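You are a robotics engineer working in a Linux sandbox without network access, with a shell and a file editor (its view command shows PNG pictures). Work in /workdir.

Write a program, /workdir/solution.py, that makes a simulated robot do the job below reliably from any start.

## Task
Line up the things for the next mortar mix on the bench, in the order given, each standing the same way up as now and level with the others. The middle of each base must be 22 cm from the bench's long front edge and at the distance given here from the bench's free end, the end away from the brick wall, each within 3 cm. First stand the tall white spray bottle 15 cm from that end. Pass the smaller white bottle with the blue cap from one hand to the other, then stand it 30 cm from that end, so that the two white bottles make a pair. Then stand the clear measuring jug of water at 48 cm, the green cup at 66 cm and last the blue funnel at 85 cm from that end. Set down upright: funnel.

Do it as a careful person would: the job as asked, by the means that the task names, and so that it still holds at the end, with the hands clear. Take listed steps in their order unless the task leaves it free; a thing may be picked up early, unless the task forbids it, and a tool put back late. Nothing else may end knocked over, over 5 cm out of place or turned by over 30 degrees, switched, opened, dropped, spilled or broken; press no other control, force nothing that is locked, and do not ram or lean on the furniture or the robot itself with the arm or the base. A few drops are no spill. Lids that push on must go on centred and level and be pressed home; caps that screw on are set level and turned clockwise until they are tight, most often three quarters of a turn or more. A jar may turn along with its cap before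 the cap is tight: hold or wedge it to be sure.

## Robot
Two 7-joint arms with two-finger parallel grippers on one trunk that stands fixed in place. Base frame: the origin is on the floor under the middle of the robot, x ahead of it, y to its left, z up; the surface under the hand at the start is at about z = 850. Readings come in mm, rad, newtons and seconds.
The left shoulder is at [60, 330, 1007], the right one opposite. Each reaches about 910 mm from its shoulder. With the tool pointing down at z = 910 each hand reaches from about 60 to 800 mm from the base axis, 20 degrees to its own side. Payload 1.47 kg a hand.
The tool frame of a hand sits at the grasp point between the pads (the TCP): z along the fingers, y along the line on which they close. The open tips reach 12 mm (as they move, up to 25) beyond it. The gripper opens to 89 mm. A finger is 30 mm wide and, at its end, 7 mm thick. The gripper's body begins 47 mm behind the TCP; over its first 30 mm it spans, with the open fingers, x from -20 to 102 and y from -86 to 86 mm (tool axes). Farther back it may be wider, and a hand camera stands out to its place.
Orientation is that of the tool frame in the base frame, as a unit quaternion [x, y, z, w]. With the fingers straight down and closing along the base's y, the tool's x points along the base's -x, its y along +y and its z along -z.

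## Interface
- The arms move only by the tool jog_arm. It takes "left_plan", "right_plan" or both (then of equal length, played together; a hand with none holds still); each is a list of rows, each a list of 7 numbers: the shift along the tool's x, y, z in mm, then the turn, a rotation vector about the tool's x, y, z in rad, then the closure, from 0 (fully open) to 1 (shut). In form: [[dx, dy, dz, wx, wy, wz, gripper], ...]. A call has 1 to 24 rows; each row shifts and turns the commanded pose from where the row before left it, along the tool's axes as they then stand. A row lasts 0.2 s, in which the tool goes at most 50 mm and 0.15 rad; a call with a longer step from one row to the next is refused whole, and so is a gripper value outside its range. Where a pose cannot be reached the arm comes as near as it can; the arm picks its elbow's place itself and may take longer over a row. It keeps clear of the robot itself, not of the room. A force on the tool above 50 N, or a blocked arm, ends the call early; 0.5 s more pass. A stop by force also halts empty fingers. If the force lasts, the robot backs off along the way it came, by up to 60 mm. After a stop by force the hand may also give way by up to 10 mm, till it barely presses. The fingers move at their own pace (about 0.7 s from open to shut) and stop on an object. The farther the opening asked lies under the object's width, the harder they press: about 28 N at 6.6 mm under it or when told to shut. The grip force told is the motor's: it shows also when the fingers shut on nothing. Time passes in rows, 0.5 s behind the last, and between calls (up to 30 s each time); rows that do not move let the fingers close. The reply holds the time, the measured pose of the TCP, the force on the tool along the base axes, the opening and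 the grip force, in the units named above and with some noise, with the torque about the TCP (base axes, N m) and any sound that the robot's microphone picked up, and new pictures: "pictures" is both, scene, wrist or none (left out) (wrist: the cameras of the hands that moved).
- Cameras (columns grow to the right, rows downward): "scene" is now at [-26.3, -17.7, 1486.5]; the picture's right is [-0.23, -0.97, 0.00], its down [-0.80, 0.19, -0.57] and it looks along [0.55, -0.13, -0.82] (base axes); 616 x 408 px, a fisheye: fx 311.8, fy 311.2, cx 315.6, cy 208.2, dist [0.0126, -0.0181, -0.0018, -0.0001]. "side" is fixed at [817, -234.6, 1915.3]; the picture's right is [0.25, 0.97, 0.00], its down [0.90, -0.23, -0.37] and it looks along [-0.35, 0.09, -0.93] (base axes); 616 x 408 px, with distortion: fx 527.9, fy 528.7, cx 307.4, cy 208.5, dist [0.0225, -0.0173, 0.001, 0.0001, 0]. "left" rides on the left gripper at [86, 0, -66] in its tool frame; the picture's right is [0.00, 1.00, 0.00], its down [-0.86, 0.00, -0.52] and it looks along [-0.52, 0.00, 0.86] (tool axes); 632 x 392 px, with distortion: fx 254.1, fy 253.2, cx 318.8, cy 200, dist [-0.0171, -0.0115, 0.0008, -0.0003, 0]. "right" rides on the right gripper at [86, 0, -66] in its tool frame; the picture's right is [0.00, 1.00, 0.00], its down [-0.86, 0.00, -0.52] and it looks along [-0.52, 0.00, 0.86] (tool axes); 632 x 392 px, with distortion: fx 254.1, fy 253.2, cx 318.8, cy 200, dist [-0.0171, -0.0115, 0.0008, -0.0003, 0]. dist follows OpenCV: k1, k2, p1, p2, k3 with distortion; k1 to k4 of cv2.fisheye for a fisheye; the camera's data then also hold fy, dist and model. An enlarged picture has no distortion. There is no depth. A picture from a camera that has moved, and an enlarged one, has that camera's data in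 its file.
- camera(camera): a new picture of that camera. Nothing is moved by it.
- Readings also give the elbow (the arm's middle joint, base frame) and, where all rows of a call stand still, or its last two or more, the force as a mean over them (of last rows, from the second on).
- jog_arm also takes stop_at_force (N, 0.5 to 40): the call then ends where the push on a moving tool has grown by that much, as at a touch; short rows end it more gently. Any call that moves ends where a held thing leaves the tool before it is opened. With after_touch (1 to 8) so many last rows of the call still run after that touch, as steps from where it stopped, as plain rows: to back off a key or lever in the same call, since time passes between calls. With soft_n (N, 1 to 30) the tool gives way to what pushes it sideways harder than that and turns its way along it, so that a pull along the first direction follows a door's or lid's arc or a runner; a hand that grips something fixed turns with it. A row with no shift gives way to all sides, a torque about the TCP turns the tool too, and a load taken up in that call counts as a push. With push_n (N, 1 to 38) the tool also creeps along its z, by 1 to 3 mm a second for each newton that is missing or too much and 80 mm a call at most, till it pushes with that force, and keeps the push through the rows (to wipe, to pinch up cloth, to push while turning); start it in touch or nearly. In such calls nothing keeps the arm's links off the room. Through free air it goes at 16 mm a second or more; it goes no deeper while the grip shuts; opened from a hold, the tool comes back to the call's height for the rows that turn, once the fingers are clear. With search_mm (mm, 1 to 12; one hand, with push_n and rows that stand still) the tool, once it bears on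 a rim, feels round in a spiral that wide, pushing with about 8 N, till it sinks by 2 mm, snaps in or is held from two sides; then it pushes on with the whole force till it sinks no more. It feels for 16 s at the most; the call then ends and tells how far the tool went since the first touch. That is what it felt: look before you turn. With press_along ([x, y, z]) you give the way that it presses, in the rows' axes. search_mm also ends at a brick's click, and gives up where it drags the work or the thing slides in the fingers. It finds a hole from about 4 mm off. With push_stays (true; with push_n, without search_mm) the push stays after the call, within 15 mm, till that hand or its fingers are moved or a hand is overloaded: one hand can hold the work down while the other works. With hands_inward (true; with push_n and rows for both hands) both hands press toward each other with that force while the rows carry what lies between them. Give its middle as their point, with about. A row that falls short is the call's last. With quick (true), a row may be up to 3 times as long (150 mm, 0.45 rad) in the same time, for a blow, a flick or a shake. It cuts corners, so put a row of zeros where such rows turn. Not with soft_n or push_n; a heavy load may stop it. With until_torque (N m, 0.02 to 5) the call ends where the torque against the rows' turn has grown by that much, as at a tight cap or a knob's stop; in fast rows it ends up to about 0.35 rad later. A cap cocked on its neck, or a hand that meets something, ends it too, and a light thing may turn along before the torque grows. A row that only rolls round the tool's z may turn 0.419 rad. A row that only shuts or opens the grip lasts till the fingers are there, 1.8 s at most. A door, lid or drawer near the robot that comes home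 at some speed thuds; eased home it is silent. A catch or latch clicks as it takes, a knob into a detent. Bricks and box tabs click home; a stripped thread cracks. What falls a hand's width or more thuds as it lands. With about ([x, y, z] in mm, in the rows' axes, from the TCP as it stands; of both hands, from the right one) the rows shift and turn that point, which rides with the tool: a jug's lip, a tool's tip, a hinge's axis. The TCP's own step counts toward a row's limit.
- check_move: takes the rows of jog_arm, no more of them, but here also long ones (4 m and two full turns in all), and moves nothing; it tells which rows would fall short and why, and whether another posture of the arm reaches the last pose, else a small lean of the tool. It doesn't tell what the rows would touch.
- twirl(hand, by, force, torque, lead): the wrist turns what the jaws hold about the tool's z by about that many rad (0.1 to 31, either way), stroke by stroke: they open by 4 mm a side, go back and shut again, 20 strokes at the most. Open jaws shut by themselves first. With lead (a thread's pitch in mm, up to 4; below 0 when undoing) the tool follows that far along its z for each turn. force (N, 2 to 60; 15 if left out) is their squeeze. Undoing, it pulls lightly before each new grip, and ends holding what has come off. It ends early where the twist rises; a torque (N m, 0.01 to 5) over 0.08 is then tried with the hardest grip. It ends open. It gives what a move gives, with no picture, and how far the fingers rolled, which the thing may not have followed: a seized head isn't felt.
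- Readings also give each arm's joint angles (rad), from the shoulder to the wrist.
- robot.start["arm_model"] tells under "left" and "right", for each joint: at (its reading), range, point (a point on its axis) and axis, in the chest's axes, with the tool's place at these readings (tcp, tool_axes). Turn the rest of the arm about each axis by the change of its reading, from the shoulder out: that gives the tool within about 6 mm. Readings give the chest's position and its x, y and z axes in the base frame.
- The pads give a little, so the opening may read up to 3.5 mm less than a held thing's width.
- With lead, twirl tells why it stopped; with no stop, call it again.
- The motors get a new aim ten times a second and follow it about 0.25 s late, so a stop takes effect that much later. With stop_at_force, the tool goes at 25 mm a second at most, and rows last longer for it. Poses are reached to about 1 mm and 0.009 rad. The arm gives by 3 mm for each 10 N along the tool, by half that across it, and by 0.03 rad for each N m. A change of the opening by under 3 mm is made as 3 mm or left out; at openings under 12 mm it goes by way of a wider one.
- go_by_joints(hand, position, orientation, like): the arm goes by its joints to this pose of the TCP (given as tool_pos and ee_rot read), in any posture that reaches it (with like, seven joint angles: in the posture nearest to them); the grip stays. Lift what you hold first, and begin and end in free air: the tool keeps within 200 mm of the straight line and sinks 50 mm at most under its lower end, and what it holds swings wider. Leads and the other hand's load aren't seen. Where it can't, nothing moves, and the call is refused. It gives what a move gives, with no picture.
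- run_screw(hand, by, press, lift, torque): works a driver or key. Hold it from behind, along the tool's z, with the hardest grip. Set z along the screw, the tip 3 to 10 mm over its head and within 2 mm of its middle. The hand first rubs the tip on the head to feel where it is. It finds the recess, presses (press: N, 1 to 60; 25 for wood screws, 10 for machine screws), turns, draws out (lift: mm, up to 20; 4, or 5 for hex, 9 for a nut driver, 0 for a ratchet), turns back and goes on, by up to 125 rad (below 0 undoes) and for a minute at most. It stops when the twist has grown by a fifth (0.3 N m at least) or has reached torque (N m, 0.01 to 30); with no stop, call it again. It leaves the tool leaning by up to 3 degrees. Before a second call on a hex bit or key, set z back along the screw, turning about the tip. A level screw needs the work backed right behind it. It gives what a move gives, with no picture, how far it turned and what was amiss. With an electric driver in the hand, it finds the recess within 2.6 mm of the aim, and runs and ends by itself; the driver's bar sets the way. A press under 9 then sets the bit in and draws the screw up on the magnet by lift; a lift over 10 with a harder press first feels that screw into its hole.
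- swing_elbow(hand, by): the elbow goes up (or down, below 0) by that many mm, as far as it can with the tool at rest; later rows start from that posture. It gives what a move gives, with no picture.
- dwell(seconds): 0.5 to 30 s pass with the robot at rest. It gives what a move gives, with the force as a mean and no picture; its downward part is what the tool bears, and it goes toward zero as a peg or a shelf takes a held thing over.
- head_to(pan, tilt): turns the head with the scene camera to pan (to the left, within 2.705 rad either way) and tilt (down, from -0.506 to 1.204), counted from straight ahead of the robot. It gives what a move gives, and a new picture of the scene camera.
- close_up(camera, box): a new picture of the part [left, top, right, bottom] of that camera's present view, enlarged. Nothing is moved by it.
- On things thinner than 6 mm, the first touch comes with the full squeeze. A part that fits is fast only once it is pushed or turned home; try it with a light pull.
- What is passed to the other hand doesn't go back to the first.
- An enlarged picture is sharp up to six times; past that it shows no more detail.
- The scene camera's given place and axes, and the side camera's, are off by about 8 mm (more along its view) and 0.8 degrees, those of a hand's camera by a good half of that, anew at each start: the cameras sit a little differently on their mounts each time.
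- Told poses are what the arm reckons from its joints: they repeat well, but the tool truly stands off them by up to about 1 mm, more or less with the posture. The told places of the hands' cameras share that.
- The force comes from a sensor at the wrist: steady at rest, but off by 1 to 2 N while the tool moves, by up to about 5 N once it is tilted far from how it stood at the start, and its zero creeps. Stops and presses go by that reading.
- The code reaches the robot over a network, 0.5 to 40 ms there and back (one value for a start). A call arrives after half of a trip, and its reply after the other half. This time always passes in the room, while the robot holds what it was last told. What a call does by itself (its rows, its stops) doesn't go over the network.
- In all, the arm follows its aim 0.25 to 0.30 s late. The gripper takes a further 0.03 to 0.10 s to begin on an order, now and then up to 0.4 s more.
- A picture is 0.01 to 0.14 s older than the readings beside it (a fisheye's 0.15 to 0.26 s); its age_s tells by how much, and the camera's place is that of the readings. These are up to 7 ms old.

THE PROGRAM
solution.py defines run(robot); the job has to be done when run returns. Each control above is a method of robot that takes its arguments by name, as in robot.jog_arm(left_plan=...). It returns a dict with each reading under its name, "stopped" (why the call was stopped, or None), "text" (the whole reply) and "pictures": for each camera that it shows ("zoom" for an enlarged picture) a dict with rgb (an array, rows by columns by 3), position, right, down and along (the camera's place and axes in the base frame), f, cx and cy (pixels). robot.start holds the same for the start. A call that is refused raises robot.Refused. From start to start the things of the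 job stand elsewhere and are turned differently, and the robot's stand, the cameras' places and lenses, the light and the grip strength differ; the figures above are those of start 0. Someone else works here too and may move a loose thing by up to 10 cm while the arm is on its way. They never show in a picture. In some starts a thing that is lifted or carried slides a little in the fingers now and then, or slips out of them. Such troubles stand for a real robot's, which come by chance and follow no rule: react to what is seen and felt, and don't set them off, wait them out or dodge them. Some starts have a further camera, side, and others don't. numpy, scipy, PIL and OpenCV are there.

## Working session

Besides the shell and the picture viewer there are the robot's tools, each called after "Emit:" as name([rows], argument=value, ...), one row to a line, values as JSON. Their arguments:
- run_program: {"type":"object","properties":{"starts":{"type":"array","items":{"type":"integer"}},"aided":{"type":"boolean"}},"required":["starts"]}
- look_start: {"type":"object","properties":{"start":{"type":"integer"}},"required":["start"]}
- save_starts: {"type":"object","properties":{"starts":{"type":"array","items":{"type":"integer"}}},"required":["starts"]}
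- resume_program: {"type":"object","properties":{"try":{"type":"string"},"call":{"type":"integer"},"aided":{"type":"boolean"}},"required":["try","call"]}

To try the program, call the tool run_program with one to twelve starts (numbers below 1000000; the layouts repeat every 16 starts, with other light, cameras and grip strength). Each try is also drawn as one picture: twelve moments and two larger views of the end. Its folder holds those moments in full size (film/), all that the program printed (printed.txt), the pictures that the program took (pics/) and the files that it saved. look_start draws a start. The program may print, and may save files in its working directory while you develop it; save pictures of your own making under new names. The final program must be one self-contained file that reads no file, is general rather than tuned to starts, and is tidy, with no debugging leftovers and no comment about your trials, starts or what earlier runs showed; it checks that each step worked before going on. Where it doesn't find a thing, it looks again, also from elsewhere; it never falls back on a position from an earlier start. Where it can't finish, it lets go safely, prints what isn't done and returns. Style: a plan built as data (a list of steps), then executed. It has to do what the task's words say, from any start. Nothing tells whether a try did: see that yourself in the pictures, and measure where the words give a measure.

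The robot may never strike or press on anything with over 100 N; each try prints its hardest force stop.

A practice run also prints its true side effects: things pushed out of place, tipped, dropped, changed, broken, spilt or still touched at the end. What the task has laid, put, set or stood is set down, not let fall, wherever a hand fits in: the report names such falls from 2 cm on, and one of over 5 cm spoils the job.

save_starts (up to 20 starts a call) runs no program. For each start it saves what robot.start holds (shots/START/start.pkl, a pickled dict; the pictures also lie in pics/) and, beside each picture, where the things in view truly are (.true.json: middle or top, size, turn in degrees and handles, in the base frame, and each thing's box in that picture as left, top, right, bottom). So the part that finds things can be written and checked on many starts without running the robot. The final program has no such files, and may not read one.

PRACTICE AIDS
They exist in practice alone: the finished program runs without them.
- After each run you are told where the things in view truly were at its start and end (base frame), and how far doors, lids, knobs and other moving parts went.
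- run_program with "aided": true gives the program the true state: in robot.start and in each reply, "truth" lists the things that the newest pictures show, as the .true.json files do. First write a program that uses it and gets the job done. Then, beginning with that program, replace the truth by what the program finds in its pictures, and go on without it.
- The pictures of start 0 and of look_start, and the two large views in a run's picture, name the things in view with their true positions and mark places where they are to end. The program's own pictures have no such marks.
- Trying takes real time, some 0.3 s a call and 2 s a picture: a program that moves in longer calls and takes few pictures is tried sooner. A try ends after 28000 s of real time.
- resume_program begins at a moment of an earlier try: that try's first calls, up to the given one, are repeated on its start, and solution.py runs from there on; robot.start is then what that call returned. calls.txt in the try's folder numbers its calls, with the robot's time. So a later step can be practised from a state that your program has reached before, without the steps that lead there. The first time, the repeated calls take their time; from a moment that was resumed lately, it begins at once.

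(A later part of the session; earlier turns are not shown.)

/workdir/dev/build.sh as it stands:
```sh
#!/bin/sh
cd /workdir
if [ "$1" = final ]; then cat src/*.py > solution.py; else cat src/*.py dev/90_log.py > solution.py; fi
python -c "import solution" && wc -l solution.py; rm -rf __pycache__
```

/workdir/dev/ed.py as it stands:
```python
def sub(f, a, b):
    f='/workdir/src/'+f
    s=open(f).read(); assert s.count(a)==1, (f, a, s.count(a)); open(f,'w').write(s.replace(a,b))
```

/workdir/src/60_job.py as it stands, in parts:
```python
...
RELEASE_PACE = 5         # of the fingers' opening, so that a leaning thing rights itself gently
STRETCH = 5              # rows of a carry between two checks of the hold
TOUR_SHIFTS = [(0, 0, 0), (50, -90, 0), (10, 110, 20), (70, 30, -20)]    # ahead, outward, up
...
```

View /workdir/runs/020_start66/film.png

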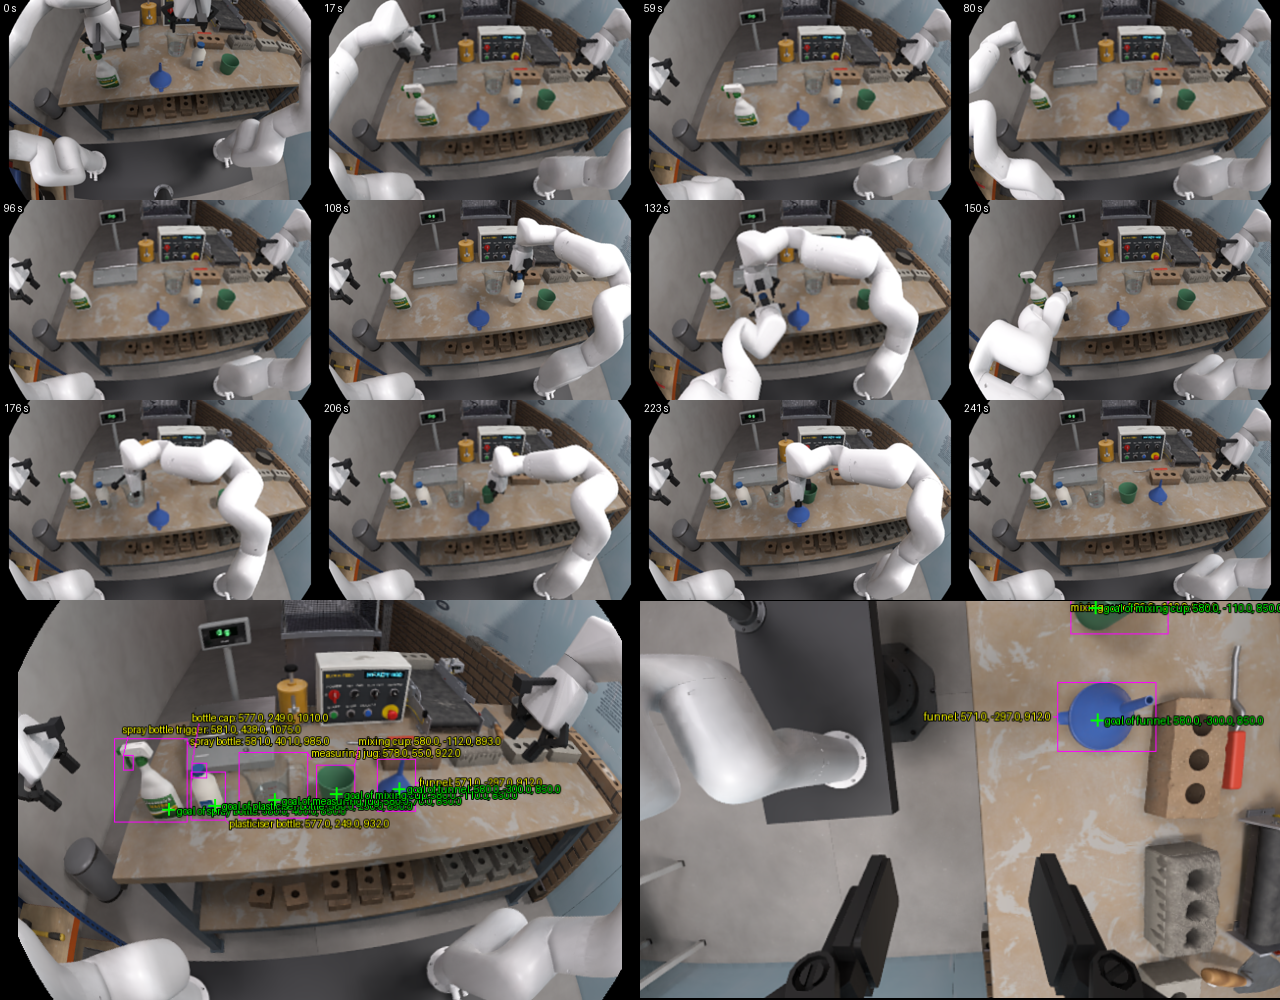

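```bash
cd /workdir && grep -v "trigger\|bottle cap" runs/020_start69/log.txt | sed -n '/== spray/,/== small/p' | cut -c1-170;  grep -v "trigger\|bottle cap" runs/020_start67/log.txt | sed -n '/== cup/,/== funnel/p' | cut -c1-170 | head -20
```

```text
== spray bottle call 26 t 32.5
   take left az -90 cost 1.68 [  0.   0. 258.] at [658.   3. 850.]
     see 31 spray bottle left fit 0.75 seen 0.6 shift 2 err [-1.  2.  0.] 0
     see 34 spray bottle left fit 0.68 seen 0.4 shift 0 err [-1.  2.  0.] 0
   gripped 35 empty 8.4 24.0 27.8 [-0.3, -1.0, -0.4] [ 0.3  0.5 -0.1  1.1  0.8  1.4 -1.4]
    . 36 t 76.2 left [ 656.    5. 1137.] F [-0.8, -1.2, -8.4] gap 24.0 27.9 in-hand err [-1. -1.  0.]
   route room 70 corners 2
    . 40 t 78.4 left [ 656.  101. 1137.] F [-0.9, -1.6, -8.4] gap 24.0 28.2 in-hand err [-1. -0.  1.]
    . 41 t 79.9 left [ 656.  198. 1137.] F [-0.8, -1.5, -8.4] gap 24.0 27.9 in-hand err [ 0. -1.  1.]
    . 42 t 81.5 left [ 657.  295. 1137.] F [-0.7, -1.6, -8.4] gap 24.0 28.3 in-hand err [-0. -1.  0.]
      * truth spray bottle moved [-19.  33. -27.] tilt 5 z [848.0, 1127.0] t 83.0
    . 43 t 83.0 left [ 629.  353. 1140.] F [0.5, -2.5, 1.5] gap 24.0 27.9 in-hand err [  4. -25. -34.]
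   let go 44 left [ 629.  353. 1140.] [0.0, -1.8, -4.0] 24.0
      * truth spray bottle moved [ 7. -7. -2.] tilt 0 z [850.0, 1120.0] t 89.0
   check left hand would fall short: row 1 (row 1: the arm is stretched; short by 13.0 mm and 0.0 rad; no clear posture reaches the last pose from here; it doe
     see 49 spray bottle left fit 0.80 seen 1.5 shift 33 err [0. 1. 0.] 1
== spray bottle call 51 t 90.7
   take left az -88 cost 1.2 [  0.   0. 258.] at [644. 320. 850.]
     see 55 spray bottle left fit 0.75 seen 0.6 shift 1 err [-1.  2.  0.] 1
     see 58 spray bottle left fit 0.70 seen 0.5 shift 2 err [-1. -0.  0.] 1
   gripped 59 empty 8.1 24.0 28.5 [0.5, -0.6, 0.2] [-0.1  0.4 -0.2  1.1  0.6  1.7 -1.8]
    . 60 t 99.5 left [ 642.  321. 1138.] F [-0.5, -0.6, -8.5] gap 24.0 27.9 in-hand err [ 0. -2. -1.]
   route room 319 corners 1
    . 64 t 101.0 left [ 629.  352. 1138.] F [-0.3, -0.7, -8.2] gap 24.0 27.8 in-hand err [ 1. -2. -1.]
      * truth spray bottle moved [  0.   1. -29.] tilt 0 z [850.0, 1120.0] t 105.1
   let go 65 left [ 630.  353. 1108.] [-0.1, -0.6, -6.0] 24.0
     see 69 spray bottle left fit 0.73 seen 0.6 shift 1 err [-1.  2.  0.] 0
== small bottle call 71 t 110.2
== cup call 123 t 184.1
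   take right az 105 cost 0.0 [-46. -12.  66.] at [ 545. -463.  850.]
     see 127 cup right fit 0.68 seen 0.9 shift 1 err [ 1. -2.  0.] 0
     see 131 cup right fit 0.57 seen 1.6 shift 1 err [ 1. -3.  0.] 0
      * truth cup moved [ 0. -4.  1.] tilt 0 z [851.0, 937.0] t 194.8
   gripped 132 empty 0.6000000000000001 5.1 22.0 [-1.3, 0.3, 2.7] [ 0.1 -0.  -0.4  2.3  0.1  0.8 -2.2]
      * truth cup moved [-1.  0.  6.] tilt 7 z [850.0, 949.0] t 196.2
    . 133 t 196.2 right [ 499. -474.  946.] F [0.3, 0.4, -0.7] gap 7.7 1.3 in-hand err [ -2.  -2. -30.]
      * truth cup moved [3. 1. 5.] tilt 0 z [861.0, 947.0] t 196.2
   route room 24 corners 3
cup: the cup slipped in the right hand
      * truth cup moved [ 1.  0. -9.] tilt 1 z [851.0, 938.0] t 199.6
   let go 138 right [ 499. -474.  937.] [0.1, 0.5, -0.8] 4.5
     see 142 cup right fit 0.71 seen 0.9 shift 4 err [ 1. -2.  0.] 0
== cup call 144 t 202.9
   take right az 105 cost 0.0 [-46. -12.  66.] at [ 548. -465.  850.]
     see 148 cup right fit 0.68 seen 0.9 shift 0 err [ 1. -2.  0.] 0
     see 152 cup right fit 0.58 seen 1.6 shift 0 err [ 1. -2.  0.] 0
   gripped 153 empty 0.30000000000000004 5.1 22.1 [-1.7, 0.1, 3.0] [ 0.1 -0.  -0.4  2.3  0.1  0.8 -2.2]
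    . 154 t 211.6 right [ 502. -477.  947.] F [0.1, 0.4, -0.1] gap 4.5 21.7 in-hand err [-1.  1. -2.]
```

```bash
cd /workdir && python - <<'EOF'
import sys; sys.path.insert(0,'dev')
from ed import sub
sub('60_job.py', "STRETCH = 5 ", "STRETCH = 3 ")
EOF
sed -i 's|if (\$0 ~ /fit 0\\.\[0-4\]/ \|\| \$0 ~ /shift \[1-9\]\[0-9\]/) print|if ($0 ~ /fit 0\\.[0-3]/ \|\| $0 ~ /shift (1[4-9]\|[2-9][0-9]\|[0-9][0-9][0-9]) /) print|' dev/sum.sh
sed -i 's|^/^END/|/truth cup moved .* -2[4-8]\\.\\] tilt 2/ {next}\n/^END/|' dev/sum.sh
cat dev/sum.sh; dev/build.sh; rm -f runs/01[0-6]_*/c0*.pkl; df -h /workdir | tail -1
```

```text
#!/bin/sh
# compact summary of runs: dev/sum.sh 014
for d in /workdir/runs/$1_*; do echo "#### $(basename $d)"; 
grep -v "^    \. \|trigger\|bottle cap" $d/log.txt | awk '
/^==|^   take|^   gripped|^   route room|^   let go|^   found|^calibrate|^clearness|^   meeting|^tour \(0|^Done|^   check/ {next}
/^untwist/ {u++; next}
/^     see/ { if ($0 ~ /fit 0\.[0-3]/ || $0 ~ /shift (1[4-9]|[2-9][0-9]|[0-9][0-9][0-9]) /) print; next }
/truth.*moved \[ *-?[0-3]\. +-?[0-3]\. +-?[0-9]+\.\] tilt [01] / {next}
/truth cup moved .* -2[4-8]\.\] tilt 2/ {next}
/^END/ {e=e " " $0; next}
/^sim/ {print substr($0,1,30), "untwists", u; next}
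{print}
END {gsub(/END |tilt 0|  +/," ",e); print e}'; done
1426 solution.py
/dev/vda        252G  3.8G   78G   5% /
```

Emit:
run_program(starts=[72,73,74,75,77,78,79,80], aided=true)

```text
start 72: the program ran to its end; ended at 249 s after 191 calls; force stops 0; side effects: none; picture: runs/021_start72/film.png
truly, at the start (base frame, mm): spray bottle middle [491.0, 4.0, 985.0], turned -90.0 degrees; front of the bench top [440.0, -450.0, 850.0], turned -90.0 degrees; plasticiser bottle middle [359.0, -461.0, 932.0], turned 88.0 degrees; measuring jug middle [655.0, -196.0, 922.0], turned -90.0 degrees; mixing cup middle [513.0, -565.0, 893.0], turned 33.0 degrees; funnel middle [390.0, -152.0, 912.0], turned -90.0 degrees; spray bottle trigger middle [491.0, 41.0, 1075.0], turned to -0.0 degrees (shut 0.0, open 20.0); bottle cap middle [359.0, -461.0, 1010.0], turned 88.0 degrees; bench scale tare button middle [716.0, 50.0, 914.0], slid to -0.0 (shut 0.0, open 2.0); face brick middle [665.0, -472.0, 878.0], turned -94.0 degrees
truly, at the end (base frame, mm): spray bottle middle [528.0, 304.0, 985.0], turned -90.0 degrees; front of the bench top [440.0, -450.0, 850.0], turned -90.0 degrees; plasticiser bottle middle [527.0, 152.0, 932.0], turned 85.0 degrees; measuring jug middle [526.0, -42.0, 922.0], turned -89.0 degrees; mixing cup middle [527.0, -209.0, 893.0], turned 36.0 degrees; funnel middle [530.0, -406.0, 912.0], turned -90.0 degrees; spray bottle trigger middle [528.0, 340.0, 1075.0], turned to -0.0 degrees (shut 0.0, open 20.0); bottle cap middle [527.0, 152.0, 1010.0], turned 85.0 degrees
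truly, parts that move: spray bottle trigger turns from 0 (shut) to 20 (open) degrees: -0 at the start, -0 to -0 on the way, -0 at the end; bench scale tare button slides from 0 (shut) to 2 (open) mm: -0 at the start, -0 to -0 on the way, -0 at the end; power isolator turns from -90 (shut) to 0 (open) degrees: 0 at the start, 0 to 0 on the way, 0 at the end; belt direction switch turns from -40 (shut) to 40 (open) degrees: 40 at the start, 40 to 40 on the way, 40 at the end; belt speed dial turns from -60 (shut) to 60 (open) degrees: 0 at the start, 0 to 0 on the way, 0 at the end; start button slides from 0 (shut) to 5 (open) mm: -0 at the start, -0 to -0 on the way, -0 at the end; stop button slides from 0 (shut) to 5 (open) mm: -0 at the start, -0 to -0 on the way, -0 at the end; mortar pump slides from 0 (shut) to 35 (open) mm: -0 at the start, -0 to -0 on the way, -0 at the end

start 73: the program ran to its end; ended at 261 s after 203 calls; force stops 0; side effects: none; picture: runs/021_start73/film.png
truly, at the start (base frame, mm): spray bottle middle [597.0, 134.0, 985.0], turned -90.0 degrees; front of the bench top [490.0, -350.0, 850.0], turned -90.0 degrees; plasticiser bottle middle [509.0, -262.0, 932.0], turned 54.0 degrees; measuring jug middle [639.0, -183.0, 922.0], turned -90.0 degrees; mixing cup middle [569.0, -453.0, 893.0], turned -18.0 degrees; funnel middle [408.0, 5.0, 912.0], turned 94.0 degrees; bottle cap middle [509.0, -262.0, 1010.0], turned 54.0 degrees
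truly, at the end (base frame, mm): spray bottle middle [580.0, 401.0, 985.0], turned -90.0 degrees; front of the bench top [490.0, -350.0, 850.0], turned -90.0 degrees; plasticiser bottle middle [578.0, 250.0, 932.0], turned 54.0 degrees; measuring jug middle [577.0, 55.0, 922.0], turned -90.0 degrees; mixing cup middle [582.0, -109.0, 893.0], turned -21.0 degrees; funnel middle [580.0, -288.0, 912.0], turned 97.0 degrees; spray bottle trigger middle [580.0, 438.0, 1075.0], turned to -0.0 degrees (shut 0.0, open 20.0); bottle cap middle [578.0, 250.0, 1010.0], turned 54.0 degrees
truly, parts that move: spray bottle trigger turns from 0 (shut) to 20 (open) degrees: -0 at the start, -0 to -0 on the way, -0 at the end; bench scale tare button slides from 0 (shut) to 2 (open) mm: -0 at the start, -0 to -0 on the way, -0 at the end; belt direction switch turns from -40 (shut) to 40 (open) degrees: 40 at the start, 40 to 40 on the way, 40 at the end; belt speed dial turns from -60 (shut) to 60 (open) degrees: 0 at the start, 0 to 0 on the way, 0 at the end; power isolator turns from -90 (shut) to 0 (open) degrees: 0 at the start, 0 to 0 on the way, 0 at the end; agitator switch turns from -40 (shut) to 40 (open) degrees: -40 at the start, -40 to -40 on the way, -40 at the end; emergency stop slides from 0 (shut) to 8 (open) mm: 0 at the start, 0 to 0 on the way, 0 at the end; count reset button slides from 0 (shut) to 5 (open) mm: -0 at the start, -0 to -0 on the way, -0 at the end

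start 74: the program ran to its end; ended at 273 s after 213 calls; force stops 0; side effects: none; picture: runs/021_start74/film.png
truly, at the start (base frame, mm): spray bottle middle [626.0, 196.0, 985.0], turned -90.0 degrees; front of the bench top [540.0, -350.0, 850.0], turned -90.0 degrees; plasticiser bottle middle [632.0, -235.0, 932.0], turned 105.0 degrees; measuring jug middle [779.0, -110.0, 922.0], turned -90.0 degrees; mixing cup middle [562.0, -398.0, 893.0], turned -51.0 degrees; funnel middle [480.0, -51.0, 912.0], turned 94.0 degrees; bottle cap middle [632.0, -235.0, 1010.0], turned 105.0 degrees
truly, at the end (base frame, mm): spray bottle middle [627.0, 402.0, 985.0], turned -90.0 degrees; front of the bench top [540.0, -350.0, 850.0], turned -90.0 degrees; plasticiser bottle middle [632.0, 250.0, 932.0], turned 105.0 degrees; measuring jug middle [628.0, 59.0, 922.0], turned -90.0 degrees; mixing cup middle [628.0, -109.0, 893.0], turned -55.0 degrees; funnel middle [630.0, -288.0, 912.0], turned 94.0 degrees; spray bottle trigger middle [627.0, 439.0, 1075.0], turned to -0.0 degrees (shut 0.0, open 20.0); bottle cap middle [632.0, 250.0, 1010.0], turned 105.0 degrees
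truly, parts that move: spray bottle trigger turns from 0 (shut) to 20 (open) degrees: -0 at the start, -0 to -0 on the way, -0 at the end; bench scale tare button slides from 0 (shut) to 2 (open) mm: -0 at the start, -0 to -0 on the way, -0 at the end; belt direction switch turns from -40 (shut) to 40 (open) degrees: 40 at the start, 40 to 40 on the way, 40 at the end; belt speed dial turns from -60 (shut) to 60 (open) degrees: 0 at the start, 0 to 0 on the way, 0 at the end; power isolator turns from -90 (shut) to 0 (open) degrees: 0 at the start, 0 to 0 on the way, 0 at the end; agitator switch turns from -40 (shut) to 40 (open) degrees: -40 at the start, -40 to -40 on the way, -40 at the end; stop button slides from 0 (shut) to 5 (open) mm: -0 at the start, -0 to -0 on the way, -0 at the end; count reset button slides from 0 (shut) to 5 (open) mm: -0 at the start, -0 to -0 on the way, -0 at the end

start 75: the program ran to its end; ended at 244 s after 190 calls; force stops 0; side effects: none; picture: runs/021_start75/film.png
truly, at the start (base frame, mm): spray bottle middle [413.0, 193.0, 985.0], turned -90.0 degrees; front of the bench top [490.0, -400.0, 850.0], turned -90.0 degrees; plasticiser bottle middle [437.0, -246.0, 932.0], turned -39.0 degrees; measuring jug middle [696.0, -166.0, 922.0], turned -90.0 degrees; mixing cup middle [469.0, -422.0, 893.0], turned 9.0 degrees; funnel middle [424.0, -69.0, 912.0], turned -29.0 degrees; spray bottle trigger middle [413.0, 230.0, 1075.0], turned to -0.0 degrees (shut 0.0, open 20.0); bottle cap middle [437.0, -246.0, 1010.0], turned -39.0 degrees
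truly, at the end (base frame, mm): spray bottle middle [581.0, 351.0, 985.0], turned -90.0 degrees; front of the bench top [490.0, -400.0, 850.0], turned -90.0 degrees; plasticiser bottle middle [583.0, 197.0, 932.0], turned -39.0 degrees; measuring jug middle [580.0, 4.0, 922.0], turned -91.0 degrees; mixing cup middle [581.0, -164.0, 893.0], turned 14.0 degrees; funnel middle [591.0, -358.0, 912.0], turned -33.0 degrees; spray bottle trigger middle [581.0, 387.0, 1075.0], turned to -0.0 degrees (shut 0.0, open 20.0); bottle cap middle [583.0, 197.0, 1010.0], turned -39.0 degrees
truly, parts that move: spray bottle trigger turns from 0 (shut) to 20 (open) degrees: -0 at the start, -0 to -0 on the way, -0 at the end; bench scale tare button slides from 0 (shut) to 2 (open) mm: -0 at the start, -0 to -0 on the way, -0 at the end; power isolator turns from -90 (shut) to 0 (open) degrees: 0 at the start, 0 to 0 on the way, 0 at the end; belt direction switch turns from -40 (shut) to 40 (open) degrees: 40 at the start, 40 to 40 on the way, 40 at the end; start button slides from 0 (shut) to 5 (open) mm: -0 at the start, -0 to -0 on the way, -0 at the end; stop button slides from 0 (shut) to 5 (open) mm: -0 at the start, -0 to -0 on the way, -0 at the end; belt speed dial turns from -60 (shut) to 60 (open) degrees: 0 at the start, 0 to 0 on the way, 0 at the end; count reset button slides from 0 (shut) to 5 (open) mm: -0 at the start, -0 to -0 on the way, -0 at the end

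start 77: the program ran to its end; ended at 270 s after 215 calls; force stops 0; side effects: none; picture: runs/021_start77/film.png
truly, at the start (base frame, mm): spray bottle middle [457.0, 62.0, 985.0], turned -90.0 degrees; front of the bench top [490.0, -450.0, 850.0], turned -90.0 degrees; plasticiser bottle middle [552.0, -404.0, 932.0], turned 83.0 degrees; measuring jug middle [669.0, -274.0, 922.0], turned -90.0 degrees; mixing cup middle [512.0, -610.0, 893.0], turned 126.0 degrees; funnel middle [440.0, -171.0, 912.0], turned -90.0 degrees; spray bottle trigger middle [457.0, 98.0, 1075.0], turned to -0.0 degrees (shut 0.0, open 20.0); bottle cap middle [552.0, -404.0, 1010.0], turned 83.0 degrees
truly, at the end (base frame, mm): spray bottle middle [578.0, 302.0, 985.0], turned -90.0 degrees; front of the bench top [490.0, -450.0, 850.0], turned -90.0 degrees; plasticiser bottle middle [577.0, 149.0, 932.0], turned 78.0 degrees; measuring jug middle [575.0, -46.0, 922.0], turned -93.0 degrees; mixing cup middle [580.0, -213.0, 893.0], turned 125.0 degrees; funnel middle [581.0, -410.0, 912.0], turned -90.0 degrees; spray bottle trigger middle [578.0, 338.0, 1075.0], turned to -0.0 degrees (shut 0.0, open 20.0); bottle cap middle [577.0, 149.0, 1010.0], turned 78.0 degrees
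truly, parts that move: spray bottle trigger turns from 0 (shut) to 20 (open) degrees: -0 at the start, -0 to -0 on the way, -0 at the end; bench scale tare button slides from 0 (shut) to 2 (open) mm: -0 at the start, -0 to -0 on the way, -0 at the end; belt speed dial turns from -60 (shut) to 60 (open) degrees: 0 at the start, 0 to 0 on the way, 0 at the end; belt direction switch turns from -40 (shut) to 40 (open) degrees: 40 at the start, 40 to 40 on the way, 40 at the end; agitator switch turns from -40 (shut) to 40 (open) degrees: -40 at the start, -40 to -40 on the way, -40 at the end; emergency stop slides from 0 (shut) to 8 (open) mm: 0 at the start, 0 to 0 on the way, 0 at the end; power isolator turns from -90 (shut) to 0 (open) degrees: 0 at the start, 0 to 0 on the way, 0 at the end; count reset button slides from 0 (shut) to 5 (open) mm: -0 at the start, -0 to -0 on the way, -0 at the end

start 78: the program ran to its end; ended at 246 s after 190 calls; force stops 0; side effects: none; picture: runs/021_start78/film.png
truly, at the start (base frame, mm): spray bottle middle [434.0, 153.0, 985.0], turned -90.0 degrees; front of the bench top [540.0, -400.0, 850.0], turned -90.0 degrees; plasticiser bottle middle [582.0, -246.0, 932.0], turned 95.0 degrees; measuring jug middle [840.0, -149.0, 922.0], turned -90.0 degrees; mixing cup middle [583.0, -443.0, 893.0], turned -51.0 degrees; funnel middle [490.0, -125.0, 912.0], turned -90.0 degrees; spray bottle trigger middle [434.0, 190.0, 1075.0], turned to -0.0 degrees (shut 0.0, open 20.0); bottle cap middle [582.0, -246.0, 1010.0], turned 95.0 degrees
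truly, at the end (base frame, mm): spray bottle middle [626.0, 352.0, 985.0], turned -90.0 degrees; front of the bench top [540.0, -400.0, 850.0], turned -90.0 degrees; plasticiser bottle middle [627.0, 198.0, 932.0], turned 101.0 degrees; measuring jug middle [630.0, 7.0, 922.0], turned -89.0 degrees; mixing cup middle [630.0, -163.0, 893.0], turned -51.0 degrees; funnel middle [631.0, -361.0, 912.0], turned -90.0 degrees; spray bottle trigger middle [626.0, 389.0, 1075.0], turned to -0.0 degrees (shut 0.0, open 20.0); bottle cap middle [627.0, 198.0, 1010.0], turned 101.0 degrees
truly, parts that move: spray bottle trigger turns from 0 (shut) to 20 (open) degrees: -0 at the start, -0 to -0 on the way, -0 at the end; bench scale tare button slides from 0 (shut) to 2 (open) mm: -0 at the start, -0 to -0 on the way, -0 at the end; belt direction switch turns from -40 (shut) to 40 (open) degrees: 40 at the start, 40 to 40 on the way, 40 at the end; power isolator turns from -90 (shut) to 0 (open) degrees: 0 at the start, 0 to 0 on the way, 0 at the end; belt speed dial turns from -60 (shut) to 60 (open) degrees: 0 at the start, 0 to 0 on the way, 0 at the end; stop button slides from 0 (shut) to 5 (open) mm: -0 at the start, -0 to -0 on the way, -0 at the end; start button slides from 0 (shut) to 5 (open) mm: -0 at the start, -0 to -0 on the way, -0 at the end; mortar pump slides from 0 (shut) to 35 (open) mm: -0 at the start, -0 to -0 on the way, -0 at the end

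start 79: the program ran to its end; ended at 240 s after 188 calls; force stops 0; side effects: none; picture: runs/021_start79/film.png
truly, at the start (base frame, mm): spray bottle middle [496.0, 270.0, 985.0], turned -90.0 degrees; front of the bench top [490.0, -400.0, 850.0], turned -90.0 degrees; plasticiser bottle middle [426.0, -487.0, 932.0], turned 125.0 degrees; measuring jug middle [654.0, -221.0, 922.0], turned -90.0 degrees; mixing cup middle [442.0, -366.0, 893.0], turned 97.0 degrees; funnel middle [415.0, -172.0, 912.0], turned 89.0 degrees; spray bottle trigger middle [496.0, 307.0, 1075.0], turned to -0.0 degrees (shut 0.0, open 20.0); bottle cap middle [426.0, -487.0, 1010.0], turned 125.0 degrees; bench scale tare button middle [766.0, 100.0, 914.0], slid to -0.0 (shut 0.0, open 2.0)
truly, at the end (base frame, mm): spray bottle middle [583.0, 350.0, 985.0], turned -90.0 degrees; front of the bench top [490.0, -400.0, 850.0], turned -90.0 degrees; plasticiser bottle middle [580.0, 198.0, 932.0], turned 127.0 degrees; measuring jug middle [577.0, 4.0, 922.0], turned -90.0 degrees; mixing cup middle [579.0, -162.0, 893.0], turned 96.0 degrees; funnel middle [581.0, -341.0, 912.0], turned 89.0 degrees; spray bottle trigger middle [583.0, 387.0, 1075.0], turned to -0.0 degrees (shut 0.0, open 20.0); bottle cap middle [580.0, 198.0, 1010.0], turned 127.0 degrees
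truly, parts that move: spray bottle trigger turns from 0 (shut) to 20 (open) degrees: -0 at the start, -0 to -0 on the way, -0 at the end; bench scale tare button slides from 0 (shut) to 2 (open) mm: -0 at the start, -0 to -0 on the way, -0 at the end; agitator switch turns from -40 (shut) to 40 (open) degrees: -40 at the start, -40 to -40 on the way, -40 at the end; belt speed dial turns from -60 (shut) to 60 (open) degrees: 0 at the start, 0 to 0 on the way, 0 at the end; emergency stop slides from 0 (shut) to 8 (open) mm: 0 at the start, 0 to 0 on the way, 0 at the end; belt direction switch turns from -40 (shut) to 40 (open) degrees: 40 at the start, 40 to 40 on the way, 40 at the end; count reset button slides from 0 (shut) to 5 (open) mm: -0 at the start, -0 to -0 on the way, -0 at the end; power isolator turns from -90 (shut) to 0 (open) degrees: 0 at the start, 0 to 0 on the way, 0 at the end

start 80: the program ran to its end; ended at 258 s after 207 calls; force stops 0; side effects: none; picture: runs/021_start80/film.png
truly, at the start (base frame, mm): spray bottle middle [524.0, -42.0, 985.0], turned -90.0 degrees; front of the bench top [440.0, -450.0, 850.0], turned -90.0 degrees; plasticiser bottle middle [526.0, -365.0, 932.0], turned -39.0 degrees; measuring jug middle [665.0, -216.0, 922.0], turned -90.0 degrees; mixing cup middle [447.0, -552.0, 893.0], turned 2.0 degrees; funnel middle [390.0, -166.0, 912.0], turned -90.0 degrees; bottle cap middle [526.0, -365.0, 1010.0], turned -39.0 degrees; spray bottle trigger middle [524.0, -6.0, 1075.0], turned to -0.0 degrees (shut 0.0, open 20.0)
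truly, at the end (base frame, mm): spray bottle middle [529.0, 301.0, 985.0], turned -90.0 degrees; front of the bench top [440.0, -450.0, 850.0], turned -90.0 degrees; plasticiser bottle middle [527.0, 149.0, 932.0], turned -39.0 degrees; measuring jug middle [526.0, -47.0, 922.0], turned -91.0 degrees; mixing cup middle [530.0, -213.0, 893.0], turned 3.0 degrees; funnel middle [530.0, -409.0, 912.0], turned -90.0 degrees; spray bottle trigger middle [529.0, 337.0, 1075.0], turned to -0.0 degrees (shut 0.0, open 20.0); bottle cap middle [527.0, 149.0, 1010.0], turned -39.0 degrees
truly, parts that move: spray bottle trigger turns from 0 (shut) to 20 (open) degrees: -0 at the start, -0 to -0 on the way, -0 at the end; bench scale tare button slides from 0 (shut) to 2 (open) mm: -0 at the start, -0 to -0 on the way, -0 at the end; power isolator turns from -90 (shut) to 0 (open) degrees: 0 at the start, 0 to 0 on the way, 0 at the end; belt direction switch turns from -40 (shut) to 40 (open) degrees: 40 at the start, 40 to 40 on the way, 40 at the end; belt speed dial turns from -60 (shut) to 60 (open) degrees: 0 at the start, 0 to 0 on the way, 0 at the end; agitator switch turns from -40 (shut) to 40 (open) degrees: -40 at the start, -40 to -40 on the way, -40 at the end; count reset button slides from 0 (shut) to 5 (open) mm: -0 at the start, -0 to -0 on the way, -0 at the end; emergency stop slides from 0 (shut) to 8 (open) mm: 0 at the start, 0 to 0 on the way, 0 at the end
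```

```bash
cd /workdir && dev/sum.sh 021 | cut -c1-200
```

```text
#### 021_start72
bench (array([-2.2,  1.8,  0. ]), np.float64(0.15))
      * truth cup moved [-4.  1.  2.] tilt 0 z [851.0, 938.0] t 200.1
      * truth cup moved [  0.   1. -25.] tilt 3 z [851.0, 942.0] t 213.2
sim 249.3 real 576 cpu 42 {'he untwists 2
  spray bottle [-2. 2. 0.]    small bottle [-3. 2. 0.]    jug [-4. 2. 0.]    cup [-3. 1. 0.]    funnel [0. 4. 0.]  
#### 021_start73
bench (array([-0.4, -0.1,  0. ]), np.float64(0.15))
     see 83 small bottle left fit 0.38 seen 1.4 shift 3 err [ 1. -0.  3.] 0
      * truth funnel moved [ 57. -47.   0.] tilt 0 z [850.0, 975.0] t 222.6
     see 169 funnel right fit 0.78 seen 1.6 shift 75 err [3. 0. 0.] -1
funnel: the funnel is not where it was
sim 260.4 real 597 cpu 46 {'he untwists 2
  spray bottle [ 0. -2. 0.]    small bottle [-2. 0. 0.]    jug [-3. -0. 0.]    cup [2. 1. 0.]    funnel [1. 2. 0.]  
#### 021_start74
bench (array([-2.4,  0.1,  0. ]), np.float64(0.15))
      * truth cup moved [ 1. -5.  1.] tilt 1 z [850.0, 938.0] t 224.1
sim 272.9 real 604 cpu 44 {'he untwists 3
  spray bottle [-3. -0. 0.]    small bottle [2. 0. 0.]    jug [-2. 4. 0.]    cup [-2. 1. 0.]    funnel [1. 2. 0.]  
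#### 021_start75
bench (array([-0.3, -4.1,  0. ]), np.float64(0.15))
     see 80 small bottle left fit 0.37 seen 1.4 shift 3 err [-2. -1.  2.] 0
     see 141 cup right fit 0.38 seen 1.6 shift 1 err [1. 2. 0.] 0
sim 243.5 real 561 cpu 41 {'he untwists 2
  spray bottle [ 1. -2. 0.]    small bottle [ 3. -3. 0.]    jug [ 0. -2. 0.]    cup [ 1. -4. 0.]    funnel [ 3. -3. 0.]  
#### 021_start77
bench (array([-2.2, -2.1,  0. ]), np.float64(0.15))
     see 83 small bottle left fit 0.17 seen 1.5 shift 4 err [ 5.  0. 22.] 0
     see 87 small bottle left fit 0.20 seen 0.9 shift 0 err [ 1.  0. 22.] 0
     see 176 cup scene fit 0.34 seen 0.6 shift 0 err [ 1. -0.  0.] 0
funnel: the funnel slipped in the right hand
sim 269.8 real 639 cpu 44 {'he untwists 3
  spray bottle [-2. -0. 0.]    small bottle [-3. -1. 0.]    jug [-4. -2. 0.]    cup [ 0. -3. 0.]    funnel [1. 0. 0.]  
#### 021_start78
bench (array([-3.6, -2.9,  0. ]), np.float64(0.3))
      * truth jug moved [-4. -2.  1.] tilt 0 z [850.0, 995.0] t 164.8
      * truth jug moved [ -1.   0. -24.] tilt 3 z [847.0, 1001.0] t 178.7
sim 246.0 real 572 cpu 40 {'he untwists 2
  spray bottle [-4. -0. 0.]    small bottle [-3. -2. 0.]    jug [-0. 1. 0.]    cup [ 0. -3. 0.]    funnel [ 1. -1. 0.]  
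#### 021_start79
bench (array([ 1., -3.,  0.]), np.float64(0.0))
sim 239.9 real 549 cpu 43 {'he untwists 2
  spray bottle [ 3. -2. 0.]    small bottle [ 0. -2. 0.]    jug [-3. -2. 0.]    cup [-1. -2. 0.]    funnel [ 1. -1. 0.]  
#### 021_start80
bench (array([-1., -1.,  0.]), np.float64(0.0))
      * truth cup moved [12. -6.  0.] tilt 0 z [850.0, 936.0] t 191.9
cup: the cup is not where it was
      * truth cup moved [ 26. -11.   0.] tilt 0 z [850.0, 935.0] t 191.9
      * truth cup moved [12. -5.  0.] tilt 0 z [850.0, 935.0] t 196.4
     see 148 cup scene fit 0.65 seen 1.0 shift 45 err [-1. -1.  0.] 0
      * truth cup moved [-1. -4.  2.] tilt 0 z [852.0, 938.0] t 209.3
sim 258.0 real 601 cpu 43 {'he untwists 3
  spray bottle [-1. -2. 0.]    small bottle [-3. -1. 0.]    jug [-4. -3. 0.]    cup [ 0. -3. 0.]    funnel [0. 1. 0.]  
```

```bash
cd /workdir && cat dev/t_mem.py; free -m; nproc; python -m pyflakes --version; python -m pycodestyle --version; cat src/*.py | awk 'length > 120 {print NR": "length": "$0}'; grep -c "route room" runs/02[01]_*/log.txt | head -20; for f in runs/0{14,15,16,17,20,21}_*/log.txt; do grep -A1 "route room" $f | grep -c "route room" >/dev/null; awk -v f=$f '/route room/{if(p)print f": "q" / "$0; p=1; q=$0; next} !/check|truth/{p=0}' $f; done
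```

```text
exec(open('/workdir/dev/t_yaw.py').read().split("if __name__")[0])
def m(t): print(t, round(resource.getrusage(0).ru_maxrss/1e3), round(time.process_time(),1), flush=True)
m('import')
d=sys.argv[1]; vs,tr=tour_views(d)
for v in vs: v.remount(np.zeros(6))
m('views')
e=Eyes(None); e.learn_bench(vs); m('bench')
print(e.bench.corner-tr['corner'])
e.find_lost(vs); m('find')
print({n:np.round(p.p-tr[n].p)[:2].tolist() for n,p in e.poses.items()})
print(sum(f.nbytes for v in vs for f in v.fields.values())//1e6, {k:(f.dtype,f.shape) for k,f in vs[0].fields.items()}, vs[-1].rgb.shape)
               total        used        free      shared  buff/cache   available
Mem:            3984         368        3232          13         618        3616
Swap:              0           0           0
2
668: 122:             share = green - np.maximum(red, blue) - 0.08 if cue == "green" else np.minimum(blue - red - 0.3, blue - green)
672: 125:             tensor = np.dstack([(gx * gx - gy * gy).sum(axis=2), 2 * (gx * gy).sum(axis=2), (gx * gx + gy * gy).sum(axis=2)])
1025: 124:         return gaps(placed(KINDS[name].solid, Pose(spot, self.eyes.poses[name].R).at_height(BENCH_Z)), self.things(name))[0]
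1179: 121:         return [start.backed(HOVER), start, start.shifted(height * UP), end.shifted(height * UP), end, end.backed(HOVER)]
1184: 121:         hands = [self.taker[name]] if name in self.taker else sorted(SIDE, key=lambda h: -SIDE[h] * (pose.p + target)[1])
runs/020_start44/log.txt:6
runs/020_start52/log.txt:6
runs/020_start65/log.txt:6
runs/020_start66/log.txt:6
runs/020_start67/log.txt:7
runs/020_start69/log.txt:7
runs/020_start70/log.txt:6
runs/020_start71/log.txt:6
runs/021_start72/log.txt:6
runs/021_start73/log.txt:6
runs/021_start74/log.txt:7
runs/021_start75/log.txt:6
runs/021_start77/log.txt:7
runs/021_start78/log.txt:6
runs/021_start79/log.txt:6
runs/021_start80/log.txt:6
python3.13: No module named pyflakes
python3.13: No module named pycodestyle
```

```bash
cd /workdir && dev/build.sh final && python dev/t_mem.py runs/021_start72; head -30 dev/t_yaw.py
```

```text
1342 solution.py
import 116 0.6
views 154 0.7
bench 227 12.2
[-2.18177282  1.80741363  0.        ]
find 313 24.5
{'spray bottle': [-0.0, 2.0], 'small bottle': [1.0, 1.0], 'jug': [-0.0, 2.0], 'funnel': [1.0, 1.0], 'cup': [1.0, 2.0]}
137.0 {(np.str_('green'), np.float64(4.0)): (dtype('float32'), (196, 316, 2)), (np.str_('green'), np.float64(2.0)): (dtype('float32'), (392, 632, 2)), (np.str_('green'), np.float64(1.0)): (dtype('float32'), (392, 632, 2)), (np.str_('edge'), np.float64(1.0)): (dtype('float32'), (392, 632, 2)), (np.str_('blue'), np.float64(4.0)): (dtype('float32'), (196, 316, 2)), (np.str_('edge'), np.float64(4.0)): (dtype('float32'), (196, 316, 2)), (np.str_('blue'), np.float64(2.0)): (dtype('float32'), (392, 632, 2)), (np.str_('edge'), np.float64(2.0)): (dtype('float32'), (392, 632, 2)), (np.str_('blue'), np.float64(1.0)): (dtype('float32'), (392, 632, 2))} (616, 616, 3)
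exec(open('/workdir/dev/lib.py').read())
import resource
def tour_views(d):
    mounts,whites=load(d+'/cal2.pkl'); vs=[]; tr={}
    for f in sorted(glob.glob(d+'/c0*.pkl'))[:9]:
        x=loadc(f); v=View(x['cam'],x['pic'],robot_balls(x['last'])); v.remount(mounts[x['cam']]); v.white=whites[x['cam']]; vs.append(v)
        for k,p in truth(x['truth'] or []).items(): tr.setdefault(k,p)
    return vs,tr
def blk(tr,name): return np.vstack([NOTHING]+[as_balls(placed(KINDS[o].solid,p)) for o,p in tr.items() if o in KINDS and o!=name and o!='jug'])
if __name__=='__main__':
    for d in sys.argv[1:]:
        vs,tr=tour_views(d); p=tr['jug']; b=blk(tr,'jug')
        parts=PARTS['jug']
        fits=[match(vs,parts,Pose(p.p,turn(np.radians(a)*UP)@p.R),np.zeros((1,3)),1.1,b)[0][0] for a in range(-180,180,6)]
        print(d,len(vs),' '.join(f'{100*f:.0f}' for f in fits), 'best',np.argmax(fits)*6-180)
        ims=[]
        for v in vs:
            im=np.uint8(np.clip(v.rgb-6,0,255)).copy(); im=cv2.resize(im,None,fx=2,fy=2); draw(v,'jug',p,im,2,b)
            c=(v.project(p.p+70*UP)*2).astype(int); c=np.clip(c,150,np.array(im.shape[1::-1])-150)
            ims.append(im[c[1]-150:c[1]+150,c[0]-150:c[0]+150])
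        cv2.imwrite('/tmp/y_'+d[-2:]+'.png',np.vstack([np.hstack(ims[:5]),np.hstack(ims[5:]+[0*ims[0]]*(10-len(ims)))])[...,::-1])
    print(resource.getrusage(0).ru_maxrss/1e3)
```

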